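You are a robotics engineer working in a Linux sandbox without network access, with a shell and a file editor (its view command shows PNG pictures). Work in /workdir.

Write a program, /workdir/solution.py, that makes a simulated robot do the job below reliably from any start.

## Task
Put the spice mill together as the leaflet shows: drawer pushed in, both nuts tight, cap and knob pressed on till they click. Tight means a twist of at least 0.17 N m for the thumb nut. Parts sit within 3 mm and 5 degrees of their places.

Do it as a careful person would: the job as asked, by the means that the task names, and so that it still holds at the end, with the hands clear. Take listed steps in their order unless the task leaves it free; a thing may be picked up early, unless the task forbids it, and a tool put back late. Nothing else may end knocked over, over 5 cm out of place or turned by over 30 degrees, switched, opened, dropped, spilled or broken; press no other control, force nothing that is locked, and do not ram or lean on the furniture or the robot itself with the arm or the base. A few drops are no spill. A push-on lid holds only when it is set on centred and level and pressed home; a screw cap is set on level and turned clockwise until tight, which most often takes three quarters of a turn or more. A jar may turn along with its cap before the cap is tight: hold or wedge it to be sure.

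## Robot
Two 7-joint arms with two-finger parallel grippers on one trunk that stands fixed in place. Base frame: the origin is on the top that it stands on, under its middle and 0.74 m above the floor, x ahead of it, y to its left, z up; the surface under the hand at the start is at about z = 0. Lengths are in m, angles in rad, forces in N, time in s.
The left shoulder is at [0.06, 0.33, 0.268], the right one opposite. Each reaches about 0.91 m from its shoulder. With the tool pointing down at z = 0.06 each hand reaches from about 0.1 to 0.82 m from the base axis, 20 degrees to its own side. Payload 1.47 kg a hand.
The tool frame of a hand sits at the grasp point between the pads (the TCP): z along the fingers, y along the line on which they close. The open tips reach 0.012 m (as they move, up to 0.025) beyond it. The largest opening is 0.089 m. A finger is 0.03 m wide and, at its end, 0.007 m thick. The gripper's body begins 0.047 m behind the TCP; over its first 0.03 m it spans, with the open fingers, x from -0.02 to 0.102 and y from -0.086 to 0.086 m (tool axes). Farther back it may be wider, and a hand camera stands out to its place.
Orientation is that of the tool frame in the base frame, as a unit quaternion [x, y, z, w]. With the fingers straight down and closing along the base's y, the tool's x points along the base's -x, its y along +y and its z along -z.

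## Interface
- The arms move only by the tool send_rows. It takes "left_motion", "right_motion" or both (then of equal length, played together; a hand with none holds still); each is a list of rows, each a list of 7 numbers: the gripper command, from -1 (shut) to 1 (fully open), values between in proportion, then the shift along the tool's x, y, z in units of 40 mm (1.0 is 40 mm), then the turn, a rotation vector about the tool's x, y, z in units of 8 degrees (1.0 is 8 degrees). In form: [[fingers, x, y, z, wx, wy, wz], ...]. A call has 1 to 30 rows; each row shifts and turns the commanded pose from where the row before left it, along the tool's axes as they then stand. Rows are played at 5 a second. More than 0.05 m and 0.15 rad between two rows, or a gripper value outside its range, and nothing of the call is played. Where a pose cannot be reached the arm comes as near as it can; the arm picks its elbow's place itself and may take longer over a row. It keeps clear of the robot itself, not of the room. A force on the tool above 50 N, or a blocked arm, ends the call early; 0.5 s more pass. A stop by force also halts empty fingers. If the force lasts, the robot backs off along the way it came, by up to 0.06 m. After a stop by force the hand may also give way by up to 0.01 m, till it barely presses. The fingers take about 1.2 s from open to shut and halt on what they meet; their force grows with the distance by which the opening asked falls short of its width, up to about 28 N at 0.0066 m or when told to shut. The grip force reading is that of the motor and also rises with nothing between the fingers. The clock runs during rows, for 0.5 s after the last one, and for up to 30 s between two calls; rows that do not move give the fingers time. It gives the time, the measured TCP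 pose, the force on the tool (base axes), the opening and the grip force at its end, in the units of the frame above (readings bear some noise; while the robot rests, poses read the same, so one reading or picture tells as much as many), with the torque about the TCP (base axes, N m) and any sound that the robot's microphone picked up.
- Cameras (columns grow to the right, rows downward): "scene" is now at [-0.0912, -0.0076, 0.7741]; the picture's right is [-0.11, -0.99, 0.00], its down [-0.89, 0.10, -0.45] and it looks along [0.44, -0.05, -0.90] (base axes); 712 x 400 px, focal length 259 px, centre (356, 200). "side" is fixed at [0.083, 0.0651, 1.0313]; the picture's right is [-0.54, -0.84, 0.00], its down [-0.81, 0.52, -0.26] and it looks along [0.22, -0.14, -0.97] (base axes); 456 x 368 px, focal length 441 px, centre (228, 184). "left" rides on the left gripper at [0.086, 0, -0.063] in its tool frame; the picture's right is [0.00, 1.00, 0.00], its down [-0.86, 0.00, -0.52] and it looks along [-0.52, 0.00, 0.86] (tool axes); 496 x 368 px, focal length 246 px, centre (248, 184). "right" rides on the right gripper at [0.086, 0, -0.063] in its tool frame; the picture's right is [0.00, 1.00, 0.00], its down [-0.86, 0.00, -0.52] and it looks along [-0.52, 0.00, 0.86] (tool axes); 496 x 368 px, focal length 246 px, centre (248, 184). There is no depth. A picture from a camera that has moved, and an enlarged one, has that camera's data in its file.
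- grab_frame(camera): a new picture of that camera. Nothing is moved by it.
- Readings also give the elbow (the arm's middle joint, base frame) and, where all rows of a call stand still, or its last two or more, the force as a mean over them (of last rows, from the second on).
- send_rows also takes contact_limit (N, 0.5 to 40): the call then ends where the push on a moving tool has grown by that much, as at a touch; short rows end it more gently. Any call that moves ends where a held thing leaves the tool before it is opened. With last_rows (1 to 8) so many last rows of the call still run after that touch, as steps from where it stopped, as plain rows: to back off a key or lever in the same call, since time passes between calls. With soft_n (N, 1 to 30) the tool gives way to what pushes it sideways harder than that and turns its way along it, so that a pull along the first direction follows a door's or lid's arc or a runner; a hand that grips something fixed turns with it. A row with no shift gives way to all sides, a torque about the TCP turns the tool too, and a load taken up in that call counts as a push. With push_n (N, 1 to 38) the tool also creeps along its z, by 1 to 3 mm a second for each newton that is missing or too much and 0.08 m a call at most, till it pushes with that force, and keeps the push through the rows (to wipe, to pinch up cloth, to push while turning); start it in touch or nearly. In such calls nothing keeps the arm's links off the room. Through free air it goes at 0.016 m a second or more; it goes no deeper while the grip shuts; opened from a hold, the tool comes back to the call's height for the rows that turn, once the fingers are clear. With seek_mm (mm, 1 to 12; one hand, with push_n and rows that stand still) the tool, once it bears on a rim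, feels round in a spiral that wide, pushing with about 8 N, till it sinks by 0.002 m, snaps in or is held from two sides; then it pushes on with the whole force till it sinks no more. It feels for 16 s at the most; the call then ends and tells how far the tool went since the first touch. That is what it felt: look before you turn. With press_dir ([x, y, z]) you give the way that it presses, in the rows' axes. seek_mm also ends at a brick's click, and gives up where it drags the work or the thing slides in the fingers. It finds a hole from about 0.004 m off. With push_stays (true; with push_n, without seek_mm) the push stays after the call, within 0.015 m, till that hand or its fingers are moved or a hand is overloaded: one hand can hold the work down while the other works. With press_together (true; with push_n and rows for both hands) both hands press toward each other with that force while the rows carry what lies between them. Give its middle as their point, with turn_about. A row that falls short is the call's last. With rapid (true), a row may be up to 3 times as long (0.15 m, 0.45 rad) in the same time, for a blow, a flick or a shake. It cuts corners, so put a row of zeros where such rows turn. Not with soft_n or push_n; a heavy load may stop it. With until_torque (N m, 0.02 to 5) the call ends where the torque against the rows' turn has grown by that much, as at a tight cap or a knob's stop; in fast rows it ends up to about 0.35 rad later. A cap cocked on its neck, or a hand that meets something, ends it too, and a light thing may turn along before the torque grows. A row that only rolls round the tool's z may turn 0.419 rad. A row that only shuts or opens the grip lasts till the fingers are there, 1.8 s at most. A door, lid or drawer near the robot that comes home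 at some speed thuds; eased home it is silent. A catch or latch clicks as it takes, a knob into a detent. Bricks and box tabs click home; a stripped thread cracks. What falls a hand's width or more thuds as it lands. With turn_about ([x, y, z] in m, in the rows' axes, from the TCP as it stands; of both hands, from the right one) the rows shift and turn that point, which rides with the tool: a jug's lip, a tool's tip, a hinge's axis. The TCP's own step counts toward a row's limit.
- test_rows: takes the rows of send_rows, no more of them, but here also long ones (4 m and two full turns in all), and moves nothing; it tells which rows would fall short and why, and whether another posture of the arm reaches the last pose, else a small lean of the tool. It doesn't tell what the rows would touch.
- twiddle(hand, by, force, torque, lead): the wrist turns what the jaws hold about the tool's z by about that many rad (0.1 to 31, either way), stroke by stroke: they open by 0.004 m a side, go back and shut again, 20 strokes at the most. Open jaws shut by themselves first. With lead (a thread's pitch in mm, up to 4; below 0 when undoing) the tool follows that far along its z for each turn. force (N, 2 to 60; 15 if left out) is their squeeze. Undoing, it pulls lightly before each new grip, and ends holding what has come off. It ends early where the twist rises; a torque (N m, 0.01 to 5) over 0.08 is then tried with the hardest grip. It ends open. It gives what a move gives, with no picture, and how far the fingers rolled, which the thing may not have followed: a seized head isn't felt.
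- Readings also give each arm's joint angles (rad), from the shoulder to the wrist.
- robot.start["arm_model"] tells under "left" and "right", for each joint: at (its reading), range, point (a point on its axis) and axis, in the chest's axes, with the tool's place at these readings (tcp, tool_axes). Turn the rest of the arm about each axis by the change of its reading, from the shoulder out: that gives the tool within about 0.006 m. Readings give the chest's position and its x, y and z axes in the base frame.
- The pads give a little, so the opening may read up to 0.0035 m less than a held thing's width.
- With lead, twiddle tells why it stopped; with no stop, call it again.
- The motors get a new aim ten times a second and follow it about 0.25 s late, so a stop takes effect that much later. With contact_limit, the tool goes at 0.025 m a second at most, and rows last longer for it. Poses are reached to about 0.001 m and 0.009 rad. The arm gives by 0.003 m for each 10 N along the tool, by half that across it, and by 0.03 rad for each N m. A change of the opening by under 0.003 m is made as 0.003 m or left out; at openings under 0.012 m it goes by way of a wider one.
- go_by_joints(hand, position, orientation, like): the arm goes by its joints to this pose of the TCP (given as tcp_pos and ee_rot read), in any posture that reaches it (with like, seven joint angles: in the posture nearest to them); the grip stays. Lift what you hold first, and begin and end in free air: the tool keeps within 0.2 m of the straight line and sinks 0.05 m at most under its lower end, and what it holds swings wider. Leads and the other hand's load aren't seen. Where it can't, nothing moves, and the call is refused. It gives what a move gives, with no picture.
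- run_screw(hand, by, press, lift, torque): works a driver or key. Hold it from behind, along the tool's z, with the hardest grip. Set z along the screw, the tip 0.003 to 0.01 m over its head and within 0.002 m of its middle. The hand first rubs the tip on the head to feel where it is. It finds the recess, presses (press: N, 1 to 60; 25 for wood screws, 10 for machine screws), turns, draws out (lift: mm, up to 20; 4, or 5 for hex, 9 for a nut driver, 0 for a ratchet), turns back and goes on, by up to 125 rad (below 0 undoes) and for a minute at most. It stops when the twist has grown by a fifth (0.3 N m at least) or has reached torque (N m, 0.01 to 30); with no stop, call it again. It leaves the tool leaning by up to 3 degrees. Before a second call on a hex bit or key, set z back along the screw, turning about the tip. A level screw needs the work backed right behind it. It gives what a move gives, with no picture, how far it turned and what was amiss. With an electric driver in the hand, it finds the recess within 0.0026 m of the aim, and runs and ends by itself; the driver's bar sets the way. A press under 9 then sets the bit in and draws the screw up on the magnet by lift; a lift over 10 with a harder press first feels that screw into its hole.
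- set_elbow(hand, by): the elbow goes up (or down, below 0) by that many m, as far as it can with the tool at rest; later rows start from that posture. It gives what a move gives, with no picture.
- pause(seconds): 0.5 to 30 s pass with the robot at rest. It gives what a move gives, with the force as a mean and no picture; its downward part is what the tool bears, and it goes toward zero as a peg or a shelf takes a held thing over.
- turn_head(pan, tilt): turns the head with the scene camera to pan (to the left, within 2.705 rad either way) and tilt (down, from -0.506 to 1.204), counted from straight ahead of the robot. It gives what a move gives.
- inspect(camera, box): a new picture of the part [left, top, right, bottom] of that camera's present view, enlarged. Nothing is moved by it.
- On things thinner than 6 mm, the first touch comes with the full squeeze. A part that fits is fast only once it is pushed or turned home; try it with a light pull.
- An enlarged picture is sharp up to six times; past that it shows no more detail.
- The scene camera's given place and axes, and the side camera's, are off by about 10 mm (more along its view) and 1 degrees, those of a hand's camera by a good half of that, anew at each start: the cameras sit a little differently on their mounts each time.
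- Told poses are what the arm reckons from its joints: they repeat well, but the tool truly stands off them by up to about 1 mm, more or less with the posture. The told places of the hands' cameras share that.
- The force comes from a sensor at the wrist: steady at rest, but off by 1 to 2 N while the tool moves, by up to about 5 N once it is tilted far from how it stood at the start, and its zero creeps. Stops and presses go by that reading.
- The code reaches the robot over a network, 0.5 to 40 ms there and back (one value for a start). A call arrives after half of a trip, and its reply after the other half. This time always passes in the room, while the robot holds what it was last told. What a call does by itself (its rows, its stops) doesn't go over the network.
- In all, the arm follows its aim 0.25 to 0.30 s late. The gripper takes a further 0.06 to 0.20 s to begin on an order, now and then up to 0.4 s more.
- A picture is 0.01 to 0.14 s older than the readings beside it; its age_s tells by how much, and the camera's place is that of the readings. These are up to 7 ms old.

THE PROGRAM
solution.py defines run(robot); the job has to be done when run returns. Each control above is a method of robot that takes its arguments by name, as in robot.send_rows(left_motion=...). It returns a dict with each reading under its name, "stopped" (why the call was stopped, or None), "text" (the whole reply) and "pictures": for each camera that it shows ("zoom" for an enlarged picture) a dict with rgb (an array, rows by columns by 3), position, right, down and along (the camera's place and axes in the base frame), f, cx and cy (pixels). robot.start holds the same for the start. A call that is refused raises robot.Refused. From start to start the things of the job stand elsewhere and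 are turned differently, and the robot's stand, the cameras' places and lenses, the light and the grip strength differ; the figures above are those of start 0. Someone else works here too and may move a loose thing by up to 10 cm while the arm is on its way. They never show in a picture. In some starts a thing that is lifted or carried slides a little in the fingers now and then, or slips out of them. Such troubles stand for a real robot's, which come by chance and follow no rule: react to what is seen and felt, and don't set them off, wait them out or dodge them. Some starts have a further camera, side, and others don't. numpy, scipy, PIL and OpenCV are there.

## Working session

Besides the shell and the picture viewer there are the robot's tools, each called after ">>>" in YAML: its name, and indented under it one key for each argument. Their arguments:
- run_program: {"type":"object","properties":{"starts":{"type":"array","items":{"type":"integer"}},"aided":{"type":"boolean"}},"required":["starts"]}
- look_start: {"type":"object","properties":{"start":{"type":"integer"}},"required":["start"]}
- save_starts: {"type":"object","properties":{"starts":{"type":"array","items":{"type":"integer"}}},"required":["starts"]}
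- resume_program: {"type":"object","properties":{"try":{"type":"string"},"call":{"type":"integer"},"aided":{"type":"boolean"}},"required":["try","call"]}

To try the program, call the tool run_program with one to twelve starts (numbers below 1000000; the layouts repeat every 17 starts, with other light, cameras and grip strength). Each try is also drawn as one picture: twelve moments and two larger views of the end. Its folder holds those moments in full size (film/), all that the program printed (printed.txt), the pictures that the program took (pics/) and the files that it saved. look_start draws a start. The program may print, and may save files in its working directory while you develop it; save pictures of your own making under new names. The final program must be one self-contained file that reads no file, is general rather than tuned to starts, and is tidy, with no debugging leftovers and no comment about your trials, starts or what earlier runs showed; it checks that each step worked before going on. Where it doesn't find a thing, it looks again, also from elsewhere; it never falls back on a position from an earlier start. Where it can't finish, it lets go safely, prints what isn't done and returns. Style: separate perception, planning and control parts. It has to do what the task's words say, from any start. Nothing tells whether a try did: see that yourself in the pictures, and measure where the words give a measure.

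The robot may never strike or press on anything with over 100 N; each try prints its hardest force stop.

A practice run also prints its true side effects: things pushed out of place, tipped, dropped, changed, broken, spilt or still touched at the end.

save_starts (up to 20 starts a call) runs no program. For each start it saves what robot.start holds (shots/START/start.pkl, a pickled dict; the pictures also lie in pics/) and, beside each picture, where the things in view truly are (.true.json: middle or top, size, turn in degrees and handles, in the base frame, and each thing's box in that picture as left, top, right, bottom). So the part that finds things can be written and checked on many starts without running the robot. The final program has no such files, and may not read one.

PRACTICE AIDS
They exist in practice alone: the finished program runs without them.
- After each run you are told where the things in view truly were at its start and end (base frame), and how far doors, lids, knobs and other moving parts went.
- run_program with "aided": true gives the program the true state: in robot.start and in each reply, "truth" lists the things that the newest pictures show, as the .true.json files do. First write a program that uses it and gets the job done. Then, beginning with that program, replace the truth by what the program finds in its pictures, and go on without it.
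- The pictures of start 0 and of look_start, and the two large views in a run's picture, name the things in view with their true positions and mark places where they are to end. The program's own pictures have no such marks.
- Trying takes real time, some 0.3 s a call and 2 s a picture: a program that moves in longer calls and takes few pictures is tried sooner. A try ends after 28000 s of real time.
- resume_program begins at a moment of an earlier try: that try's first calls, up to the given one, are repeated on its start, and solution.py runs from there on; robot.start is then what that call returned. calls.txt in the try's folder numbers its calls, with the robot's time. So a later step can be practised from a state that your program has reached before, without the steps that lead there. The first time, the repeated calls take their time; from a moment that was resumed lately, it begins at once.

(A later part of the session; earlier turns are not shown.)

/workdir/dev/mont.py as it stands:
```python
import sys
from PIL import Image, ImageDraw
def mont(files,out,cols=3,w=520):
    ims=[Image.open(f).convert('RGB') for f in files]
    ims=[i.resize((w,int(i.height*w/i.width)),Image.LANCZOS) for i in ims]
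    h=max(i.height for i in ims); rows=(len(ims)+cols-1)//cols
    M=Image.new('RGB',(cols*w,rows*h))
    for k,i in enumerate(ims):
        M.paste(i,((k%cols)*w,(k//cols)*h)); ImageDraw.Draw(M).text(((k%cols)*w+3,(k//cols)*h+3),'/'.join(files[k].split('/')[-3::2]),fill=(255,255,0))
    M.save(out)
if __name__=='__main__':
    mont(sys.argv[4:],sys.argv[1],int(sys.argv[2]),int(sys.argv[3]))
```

```bash
cd /workdir; dev/L 032 | head -120 | cut -c1-150
```

```text
[537 885] STEP put the crank on cpu 1
[537 885] gripping l t0 az-90 o16 [381.1 -30.5 177.1]
[541 889] mill 0.73 moved [0.3 0.7 0.] E[0.3 0.3 -0.4] dyaw 0.5
[543 894] feel (4, 0.0035) free off [-0.4 0.5 1.] dF [0.1 -0.4 0.1]
[544 895] shut 9.5 -31.0
[547 899] shut 7.3 -62.0
[548 900] roll 0.49 Mz -0.010 F [0. -0.1 -0.1] z 177.7 q7 -0.71
[558 913] examine crank 0.72 at [410.2 -313.6 24.7] E[-0.8 0.4 -0.3] dyaw 0.4 merit 56
[558 913] mounting crank w22 take(r t0 az-21 o38 [447.5 -327.7 41.4]) leave(r t0 az90 o34 [381.4 -29.9 179.1]) c1.1 3.5s
[562 923] confirm crank 0.85 at [410.3 -313.7 24.7] E[-0.7 0.3 -0.3] dyaw 0.3 len 324 moved [0.1 -0.1 -0.]
[565 930] shut 22.0
[570 936] load crank 0.80 at [382.5 -69.9 231.8] E[0.5 -0.9 -0.2] dyaw -0.1 moved [-0.7 1. 1.] [-0.1 -0.3 -0.2]
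[572 937] mill 0.80 moved [-0. -0.4 -0.1] E[0.3 -0.1 -0.4] dyaw 0.4
[574 944] feel (3.0,) touch off [0.1 0.5 2.5] dF [-0.3 -0.3 1.]
[583 955] mill 0.71 moved [-0.4 -0.1 -0.1] E[-0.1 -0.2 -0.4] dyaw 0.3 1.0s
[583 955] inspect crank 0.78 case-frame [-0.4 0.7 138.5] E[-0.2 -0.3 0.7] tilt 2.5/3 dyaw 0.2
[583 955] inspect spindle 0.78 case-frame [-0.1 0.3 49.8] E[0.7 -0.4 -1.6] tilt 0.7/0 yaw -90.0
[583 955] STEP put the cap on cpu 9
[587 961] rows 2 [174.3 62.2 153.6] F [-0.2 0.1 -0.1] M [-0.03, 0.0, 0.01] q7 0.09
[591 968] examine cap 0.96 at [165.2 41.2 10.1] E[0.2 -0.8 0.1] tilt 90.3/90 merit 27 1.0s
[591 968] mounting cap w20 take(l t45 az-176 o36 [178.2 42.2 30.1]) leave(l t45 az-15 o32 [400.5 -35.7 182.6]) c4.0 4.2s
[593 978] rows 1 [178.2 42.4 105.2] F [0.8 0.3 0.7] M [0.02, 0.03, -0.02] q7 -2.65
[595 979] confirm cap 0.98 at [165.4 41.2 9.9] E[0.4 -0.8 -0.1] tilt 90.3/90 len 70 moved [0.1 0. -0.3]
[596 981] rows 8 [178.3 41.8 70.3] F [0.8 0.2 1.] M [0.03, -0.02, -0.04] q7 -2.70
[597 984] rows 12 [178.4 42.1 30.1] F [0.8 0.2 0.9] M [0.02, -0.01, -0.02] q7 -2.77
[598 986] rows 3 [178.3 42.1 30.] F [0.5 -0.1 1.1] M [0.05, -0.06, -0.05] q7 -2.77
[598 986] shut 19.2
[599 987] rows 4 [178.2 42. 70.5] F [0.6 0. 0.7] M [0.05, -0.01, -0.06] q7 -2.70
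[600 988] rows 3 [178.6 42.9 104.8] F [0.9 0.4 0.6] M [0.01, 0.02, -0.02] q7 -2.65
[601 990] rows 2 [178.6 42.5 144.8] F [0.9 0.3 0.9] M [0.01, 0.0, -0.03] q7 -2.59
[604 995] load cap 0.83 at [381. -30.4 227.4] E[-0. 0.6 -0.6] tilt 0.2/178 moved [0.1 -0. 0.3] [-0. -0. 0.1]
[606 996] mill 0.70 moved [-0.1 0.4 -0.1] E[-0.2 0.2 -0.4] dyaw 0.2
[607 999] rows 8 [400.3 -35.5 200.9] F [0.8 0.2 0.8] M [-0.02, 0.0, 0.0] q7 0.44
[608 1001] rows 10 [400.4 -35.6 193.1] F [1.1 0.6 2.1] M [-0.01, 0.06, 0.01] q7 0.43
[608 1001] feel (3.0,) touch off [0.1 -0.1 10.2] dF [0.3 0.4 1.3]
[609 1002] rows 1 [400.7 -35.4 194.5] F [1. 0.4 0.9] M [-0.03, -0.01, 0.02] q7 0.43
[610 1003] rows 1 [400.6 -35.6 194.8] F [1. 0.2 0.9] M [-0.02, 0.01, 0.02] q7 0.44
[611 1004] rows 6 [400.4 -35.9 193.1] F [0.9 0.1 2.2] M [0.0, 0.0, -0.01] q7 0.44
[611 1004] feel (3.0,) touch off [0.1 -0.4 10.2] dF [-0.1 -0.1 1.3]
[612 1005] rows 1 [400.4 -35.6 194.5] F [0.7 0.5 0.8] M [-0.06, 0.0, 0.04] q7 0.44
[613 1005] rows 1 [401.5 -34.5 194.4] F [0.7 0.2 0.9] M [-0.03, -0.02, -0.01] q7 0.43
[614 1007] rows 6 [401.3 -34.6 193.4] F [0.6 0.5 2.] M [-0.04, 0.0, 0.02] q7 0.43
[614 1007] feel (3.0,) touch off [0.4 0.5 10.5] dF [-0.1 0.3 1.1]
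[615 1007] rows 1 [401.4 -34.7 194.1] F [0.8 0.2 0.9] M [-0.02, 0.0, 0.0] q7 0.43
[616 1008] rows 1 [399.4 -34.7 195.3] F [0.8 0.4 1.] M [-0.05, -0.02, 0.02] q7 0.44
[617 1010] rows 7 [399.4 -34.8 193.3] F [0.6 0.2 1.8] M [-0.02, 0.01, -0.01] q7 0.44
[617 1010] feel (3.0,) touch off [-0.7 0.1 10.4] dF [-0.2 -0.2 0.8]
[618 1010] rows 1 [399.3 -34.8 194.1] F [0.9 0.1 0.9] M [-0.02, 0.0, -0.01] q7 0.44
[619 1011] rows 1 [399.5 -35.9 194.6] F [0.9 0.4 0.7] M [-0.03, 0.02, 0.01] q7 0.44
[620 1012] rows 6 [399.7 -36.2 193.4] F [0.9 0.5 2.1] M [-0.04, 0.03, 0.03] q7 0.44
[620 1012] feel (3.0,) touch off [0.1 -0.6 10.5] dF [0. 0.1 1.4]
[621 1013] rows 1 [399.5 -35.8 194.5] F [1.1 0.3 0.7] M [-0.02, 0.04, 0.02] q7 0.44
[622 1014] rows 1 [400.4 -36.3 194.8] F [1. 0.4 0.6] M [-0.03, 0.03, 0.03] q7 0.44
[623 1015] rows 7 [400.5 -36.2 193.1] F [0.9 0.5 2.2] M [-0.03, 0.03, 0.03] q7 0.44
[623 1015] feel (3.0,) touch off [0.3 0. 10.2] dF [-0.1 0.1 1.6]
[624 1016] rows 1 [400.5 -36.1 194.4] F [1. 0.6 0.9] M [-0.05, 0.01, 0.05] q7 0.44
[625 1017] rows 1 [400.7 -35. 194.4] F [1.2 0.2 0.7] M [-0.01, 0.05, 0.0] q7 0.43
[626 1018] rows 6 [400.8 -35.9 193.2] F [1. 0. 1.9] M [-0.01, 0.03, -0.02] q7 0.43
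[626 1018] feel (3.0,) touch off [-0.1 -0. 10.3] dF [-0.2 -0.2 1.2]
[627 1019] rows 1 [400.6 -36. 194.6] F [1. 0.5 1.] M [-0.07, 0.0, 0.03] q7 0.43
[628 1020] rows 1 [400.8 -33.4 194.9] F [0.9 0.5 0.6] M [-0.03, 0.02, 0.03] q7 0.43
[629 1021] rows 6 [401. -33.9 193.] F [1. 0.3 2.5] M [-0.02, 0.01, 0.02] q7 0.43
[629 1021] feel (3.0,) touch off [0.4 0.2 10.1] dF [0.1 -0.2 1.9]
[630 1022] rows 1 [400.9 -33.5 194.4] F [1. 0.3 1.] M [-0.03, 0.01, 0.01] q7 0.43
[631 1022] rows 1 [398.6 -34.5 195.] F [1. 0.5 0.8] M [-0.05, 0.02, 0.04] q7 0.44
[632 1024] rows 6 [398.9 -34.7 193.] F [0.7 0.3 2.1] M [-0.03, 0.01, 0.01] q7 0.44
[632 1024] feel (3.0,) touch off [-0.5 -0.2 10.1] dF [-0.3 -0.2 1.3]
[633 1024] rows 1 [398.8 -34.4 194.5] F [0.9 0.2 1.] M [-0.02, -0.01, -0.01] q7 0.44
[634 1025] rows 1 [398.6 -35.8 194.5] F [0.9 0.4 0.8] M [-0.03, 0.02, 0.02] q7 0.44
[635 1026] rows 6 [399. -35.7 192.8] F [1. 0.5 1.7] M [-0.04, 0.04, 0.05] q7 0.44
[635 1026] feel (3.0,) touch off [0.1 -0.1 9.9] dF [0.1 0.1 0.9]
[636 1027] rows 1 [398.8 -35.6 194.5] F [0.7 0.4 0.7] M [-0.04, 0.0, 0.02] q7 0.44
[637 1028] rows 1 [398.8 -36.5 194.6] F [1. 0.3 0.4] M [-0.01, 0.06, 0.01] q7 0.43
[638 1029] rows 6 [399.3 -36.7 193.2] F [0.8 0.6 1.3] M [-0.02, 0.08, 0.03] q7 0.43
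[638 1029] feel (3.0,) touch off [-0.2 -0. 10.3] dF [-0.2 0.3 0.9]
[639 1030] rows 1 [399.3 -36.5 194.4] F [1.1 0.6 0.5] M [-0.05, 0.05, 0.04] q7 0.43
[640 1031] rows 1 [400.2 -36.3 195.] F [0.8 0.5 0.9] M [-0.04, -0.01, 0.02] q7 0.45
[641 1032] rows 6 [400.5 -36.7 193.2] F [1. 0.5 2.] M [-0.05, 0.04, 0.03] q7 0.45
[641 1032] feel (3.0,) touch off [-0.2 0.2 10.3] dF [0.2 0. 1.1]
[642 1033] rows 1 [400.5 -36.4 194.6] F [0.7 0.4 1.1] M [-0.04, -0.05, 0.01] q7 0.45
[643 1033] rows 1 [401.5 -35.5 194.6] F [0.9 0.3 0.7] M [-0.04, 0.0, 0.0] q7 0.43
[644 1035] rows 6 [401.7 -35.7 193.] F [1.1 0.6 2.] M [-0.06, 0.03, 0.05] q7 0.43
[644 1035] feel (3.0,) touch off [0.1 0.4 10.1] dF [0.2 0.3 1.3]
[645 1035] rows 1 [401.4 -35.6 194.] F [1.3 0.4 1.] M [-0.04, 0.04, 0.04] q7 0.43
[646 1036] rows 1 [401.7 -34.7 194.3] F [1.1 0. 0.6] M [0.01, 0.04, -0.01] q7 0.44
[647 1038] rows 6 [401.7 -34.7 193.3] F [0.9 0.3 2.] M [-0.04, 0.03, 0.02] q7 0.44
[647 1038] feel (3.0,) touch off [0.2 0.1 10.4] dF [-0.2 0.3 1.4]
[648 1038] rows 1 [401.5 -34.6 194.] F [0.7 0.5 0.9] M [-0.06, -0.02, 0.03] q7 0.44
[649 1039] rows 2 [399. -33.8 195.1] F [0.8 0.6 0.9] M [-0.07, -0.01, 0.05] q7 0.44
[650 1040] rows 6 [398.9 -34. 193.] F [0.8 0.4 1.7] M [-0.02, 0.04, 0.02] q7 0.44
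[650 1040] feel (3.0,) touch off [-0.1 -0.3 10.1] dF [0. -0.2 0.8]
[651 1041] rows 1 [398.7 -33.8 194.3] F [0.8 0.2 0.6] M [-0.01, 0.03, 0.0] q7 0.44
[652 1042] rows 1 [397.7 -35.2 194.6] F [0.9 0.6 0.8] M [-0.06, 0.02, 0.03] q7 0.44
[653 1043] rows 6 [397.8 -35.2 193.1] F [0.7 1. 2.1] M [-0.1, 0.02, 0.07] q7 0.44
[653 1043] feel (3.0,) touch off [-0.4 -0.2 10.2] dF [-0.2 0.4 1.3]
[654 1044] rows 1 [398. -35. 194.6] F [0.8 0.4 0.9] M [-0.05, -0.01, 0.01] q7 0.44
[655 1045] rows 1 [399.2 -35.8 194.7] F [0.9 0.5 0.9] M [-0.06, 0.0, 0.03] q7 0.44
[655 1045] feel (3.0,) free off [0.9 0.7 0.1] dF [0.1 0.1 0.]
[656 1046] rows 6 [398.9 -36.1 193.2] F [0.5 0.5 2.] M [-0.06, -0.01, 0.02] q7 0.44
[656 1046] feel (3.0,) touch off [0.6 0.4 10.3] dF [-0.4 0. 1.1]
[657 1047] rows 1 [399.1 -35.8 194.5] F [1. 0.8 0.6] M [-0.08, 0.05, 0.06] q7 0.44
[658 1048] rows 1 [399.2 -38.1 194.8] F [1. 0.6 0.8] M [-0.06, 0.03, 0.04] q7 0.45
[659 1049] rows 6 [399.1 -38.3 192.8] F [1.1 0.4 1.8] M [-0.02, 0.07, 0.02] q7 0.45
[659 1049] feel (3.0,) touch off [-0.3 -0.8 9.9] dF [0.1 -0.2 1.]
[660 1050] rows 1 [399.1 -38. 194.5] F [0.9 0.6 0.9] M [-0.06, 0.0, 0.03] q7 0.45
[661 1050] rows 1 [401.3 -36.7 193.9] F [0.8 1. 0.8] M [-0.1, -0.01, 0.07] q7 0.45
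[661 1050] feel (3.0,) free off [0.4 0.9 -0.4] dF [-0.1 0.4 -0.1]
[662 1052] rows 6 [401.5 -37. 193.3] F [0.7 0.5 1.6] M [-0.04, 0.03, 0.02] q7 0.45
[662 1052] feel (3.0,) touch off [0.6 0.6 10.4] dF [-0.1 -0.5 0.8]
[663 1052] rows 1 [401.5 -36.9 194.7] F [0.9 0.6 1.2] M [-0.06, -0.03, 0.02] q7 0.45
[664 1053] rows 1 [401.5 -36.9 194.9] F [1.1 0.9 0.9] M [-0.1, 0.01, 0.09] q7 0.44
[665 1054] rows 6 [401.5 -37. 193.2] F [0.8 0.6 2.1] M [-0.06, 0.02, 0.04] q7 0.44
[665 1054] feel (3.0,) touch off [-0.6 -0.2 10.3] dF [-0.3 -0.3 1.2]
[666 1055] rows 1 [401.5 -37.1 194.] F [0.9 0.7 0.8] M [-0.07, 0.0, 0.05] q7 0.44
[667 1056] rows 1 [402.4 -34.7 193.8] F [1. 0.2 1.] M [-0.02, 0.01, 0.0] q7 0.44
[667 1056] feel (3.0,) free off [-0.1 0.6 -0.9] dF [0.1 -0.5 0.2]
[668 1057] rows 6 [402.5 -34.9 193.4] F [1. 0.4 1.3] M [-0.04, 0.07, 0.02] q7 0.44
[668 1057] feel (3.0,) touch off [-0. 0.4 10.5] dF [0. 0.2 0.3]
[669 1058] rows 1 [402.5 -34.8 194.3] F [0.9 0.4 0.7] M [-0.04, 0.02, 0.01] q7 0.44
[670 1059] rows 1 [402.4 -34.1 195.4] F [0.8 0.6 0.6] M [-0.05, 0.02, 0.03] q7 0.44
```

```bash
cd /workdir; dev/L 032 "PRINT Trying to put the cap" | grep -v ' rows ' | head -60 | cut -c1-170; cd runs/032_start0;  python3 ../../dev/mont.py /tmp/m.jpg 4 372 v0591*.jpg v0595*.jpg v0604*.jpg $(ls v*inspect.jpg | tail -4)
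```

```text
[824 1207] PRINT Trying to put the cap on: the cap does not go into its place.
[829 1218] feel (4, 0.005) free off [1. 0.1 0.2] dF [0.2 0.2 0.]
[830 1220] feel (3, 0.003) free off [0.9 -0.1 0.4] dF [-0.4 0.1 -0.2]
[841 1237] examine cap 0.92 at [165.8 36.9 10.7] E[0.8 -0.1 0.7] tilt 90.0/90 merit 27
[841 1237] mounting cap w20 take(r t15 az4 o36 [151.7 35.9 28.7]) leave(r t75 az135 o32 [368.3 -17.5 183.7]) c4.7 2.2s
[845 1245] confirm cap 0.89 at [165.6 37.1 10.4] E[0.6 0.1 0.4] tilt 89.8/90 len 96 moved [-0.2 0.2 -0.3]
[848 1252] shut 19.5
[854 1261] load cap 0.76 at [383. -30.6 229.1] E[1. -0.6 1.1] tilt 2.4/1 moved [-1.7 1. 1.4] [-1.1 0.4 2.]
[856 1262] mill 0.59 moved [1.2 -2.4 0.5] E[1.1 -2.1 -0.4] tilt 1.1/0 dyaw 0.9
[858 1267] feel (3.0,) touch off [0.4 -0.1 12.3] dF [-0.1 -0.3 1.3]
[861 1270] feel (3.0,) touch off [0.4 0. 12.2] dF [-0.1 0. 0.9]
[863 1272] feel (3.0,) free off [-0.8 -0.4 0.4] dF [0.1 -0.1 0.1]
[864 1273] feel (3.0,) touch off [-0.9 -0.2 12.4] dF [-0.1 0.2 0.9]
[866 1274] feel (3.0,) free off [1.2 -0.2 -0.5] dF [0.1 0. -0.3]
[867 1275] feel (3.0,) touch off [0.5 -0.3 12.3] dF [0.1 0.1 1.]
[870 1278] feel (3.0,) touch off [-0.2 0.6 12.2] dF [0.1 0.1 0.7]
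[873 1281] feel (3.0,) touch off [0.2 0.1 12.3] dF [-0.2 0. 0.9]
[876 1284] feel (3.0,) touch off [-0.5 0.3 12.3] dF [0. 0. 0.5]
[879 1286] feel (3.0,) touch off [-0. -0.7 12.1] dF [-0.1 0.2 0.]
[882 1290] feel (3.0,) touch off [0.6 0.5 10.3] dF [1.4 1.1 -0.8]
[885 1293] feel (3.0,) touch off [0.1 0.5 3.9] dF [-0.1 0.5 1.3]
[886 1295] HEARD snap
[886 1295] feel (16, 0.0015) touch off [0.2 0. 8.] dF [1.9 0.8 -1.]
[897 1309] mill 0.64 moved [-0.9 2.2 -0.5] E[0.2 0.1 -0.4] tilt 1.9/0 dyaw 0.4 1.3s
[897 1309] inspect cap 0.90 case-frame [-0.3 1.2 150.1] E[0.3 0.3 -0.6] tilt 2.8/1
[897 1309] inspect crank 0.90 case-frame [-0.9 0.8 138.9] E[-0. 1.4 0.1] tilt 4.4/2 dyaw -0.2
[897 1309] STEP press the cap till it clicks cpu 26
[897 1309] STEP put the knob on cpu 26
[906 1324] examine knob 0.69 at [204.3 -101.7 31.9] E[0.3 -0.7 -0.1] merit 28 1.6s
[906 1324] mounting knob w30 take(l t0 az-77 o46 [204.3 -101.7 55.1]) leave(l t4 az-60 o42 [381.5 -113.5 196.2]) c0.6 1.2s
[910 1331] confirm knob 0.79 at [204.6 -100.9 31.9] E[0.6 0.1 -0.1] len 152 moved [0.3 0.8 -0.]
[913 1338] shut 29.3
[918 1343] load knob 0.73 at [380.7 -111.4 238.7] E[-0.3 1.6 -2.3] tilt 2.1/3 moved [-2.2 0.1 2.6] [0.5 1. 0.9]
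[920 1344] mill 0.69 moved [0.2 0.4 -0.1] E[0.3 0.5 -0.5] tilt 3.3/0 dyaw 0.2
[932 1364] mill 0.56 moved [0. 0.3 0.2] E[0.4 0.8 -0.6] tilt 5.6/0 dyaw 0.5 1.2s
[932 1364] inspect knob 0.80 case-frame [85.1 0.1 140.7] E[0. 0.4 -0.3] tilt 8.4/3
[932 1364] inspect crank 0.80 case-frame [-0.6 1.9 135.4] E[0.3 1.3 -0.9] tilt 9.8/3 dyaw -0.9
[932 1364] PRINT Trying to put the knob on: the knob is not seen at its place.
[938 1374] examine knob 0.40 at [388. -107. 108.8] E[7. 7. -66.2] tilt 62.7/3 merit -6 1.0s
[1082 1527] PRINT Trying to put the knob on: the knob was not found.
[1136 1603] NOROUTE right [0.0, -0.6, -0.01, 2.22, 0.26, 1.52, -1.59] -> [2.31, -0.53, 0.0, 2.8, -0.01, 1.07, -0.04] r t12 az135 o0 [-94.8 -156.4 127.2]
[1137 1635] NOROUTE right [-0.66, -0.68, -0.02, 2.19, -0.01, 1.63, -0.67] -> [2.31, -0.53, 0.0, 2.8, -0.01, 1.07, -0.04] r t12 az135 o0 [-94.8 -156.4 127.2]
[1137 1635] PRINT Trying to put the knob on: there is no free way for the arm.
[1137 1635] NOROUTE right [-0.66, -0.68, -0.02, 2.19, -0.01, 1.63, -0.67] -> [2.22, -0.54, -0.0, 2.81, 0.06, 1.07, 0.22] r t12 az112 o0 [-87.5 -151.5 127.2]
[1137 1635] NOROUTE right [-0.66, -0.68, -0.02, 2.19, -0.01, 1.63, -0.67] -> [2.22, -0.54, -0.0, 2.81, 0.06, 1.07, 0.22] r t12 az112 o0 [-87.5 -151.5 127.2]
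[1137 1635] PRINT Trying to put the knob on: there is no free way for the arm.
[1137 1635] NOROUTE right [-0.66, -0.68, -0.02, 2.19, -0.01, 1.63, -0.67] -> [2.4, -0.55, 0.0, 2.82, -0.08, 1.07, -0.3] r t12 az158 o0 [-99.6 -163.6 127.2]
[1137 1635] NOROUTE right [-0.66, -0.68, -0.02, 2.19, -0.01, 1.63, -0.67] -> [2.4, -0.55, 0.0, 2.82, -0.08, 1.07, -0.3] r t12 az158 o0 [-99.6 -163.6 127.2]
[1137 1635] PRINT Trying to put the knob on: there is no free way for the arm.
[1137 1635] NOROUTE right [-0.66, -0.68, -0.02, 2.19, -0.01, 1.63, -0.67] -> [2.31, -0.44, 0.0, 2.57, -0.01, 1.22, -0.04] r t12 az135 o0 [-125.9 -125.2 181.6]
[1137 1635] NOROUTE right [-0.66, -0.68, -0.02, 2.19, -0.01, 1.63, -0.67] -> [2.31, -0.44, 0.0, 2.57, -0.01, 1.22, -0.04] r t12 az135 o0 [-125.9 -125.2 181.6]
[1137 1635] PRINT Trying to put the knob on: there is no free way for the arm.
[1137 1635] NOROUTE right [-0.66, -0.68, -0.02, 2.19, -0.01, 1.63, -0.67] -> [2.45, -0.47, 0.0, 2.6, -0.06, 1.22, -0.27] r t12 az158 o0 [-140.3 -146.8 181.6]
[1137 1635] NOROUTE right [-0.66, -0.68, -0.02, 2.19, -0.01, 1.63, -0.67] -> [2.45, -0.47, 0.0, 2.6, -0.06, 1.22, -0.27] r t12 az158 o0 [-140.3 -146.8 181.6]
[1137 1635] PRINT Trying to put the knob on: there is no free way for the arm.
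[1139 1653] PRINT Not done: put the knob on; press the knob till it clicks
[1139 1653] END cpu 190
```

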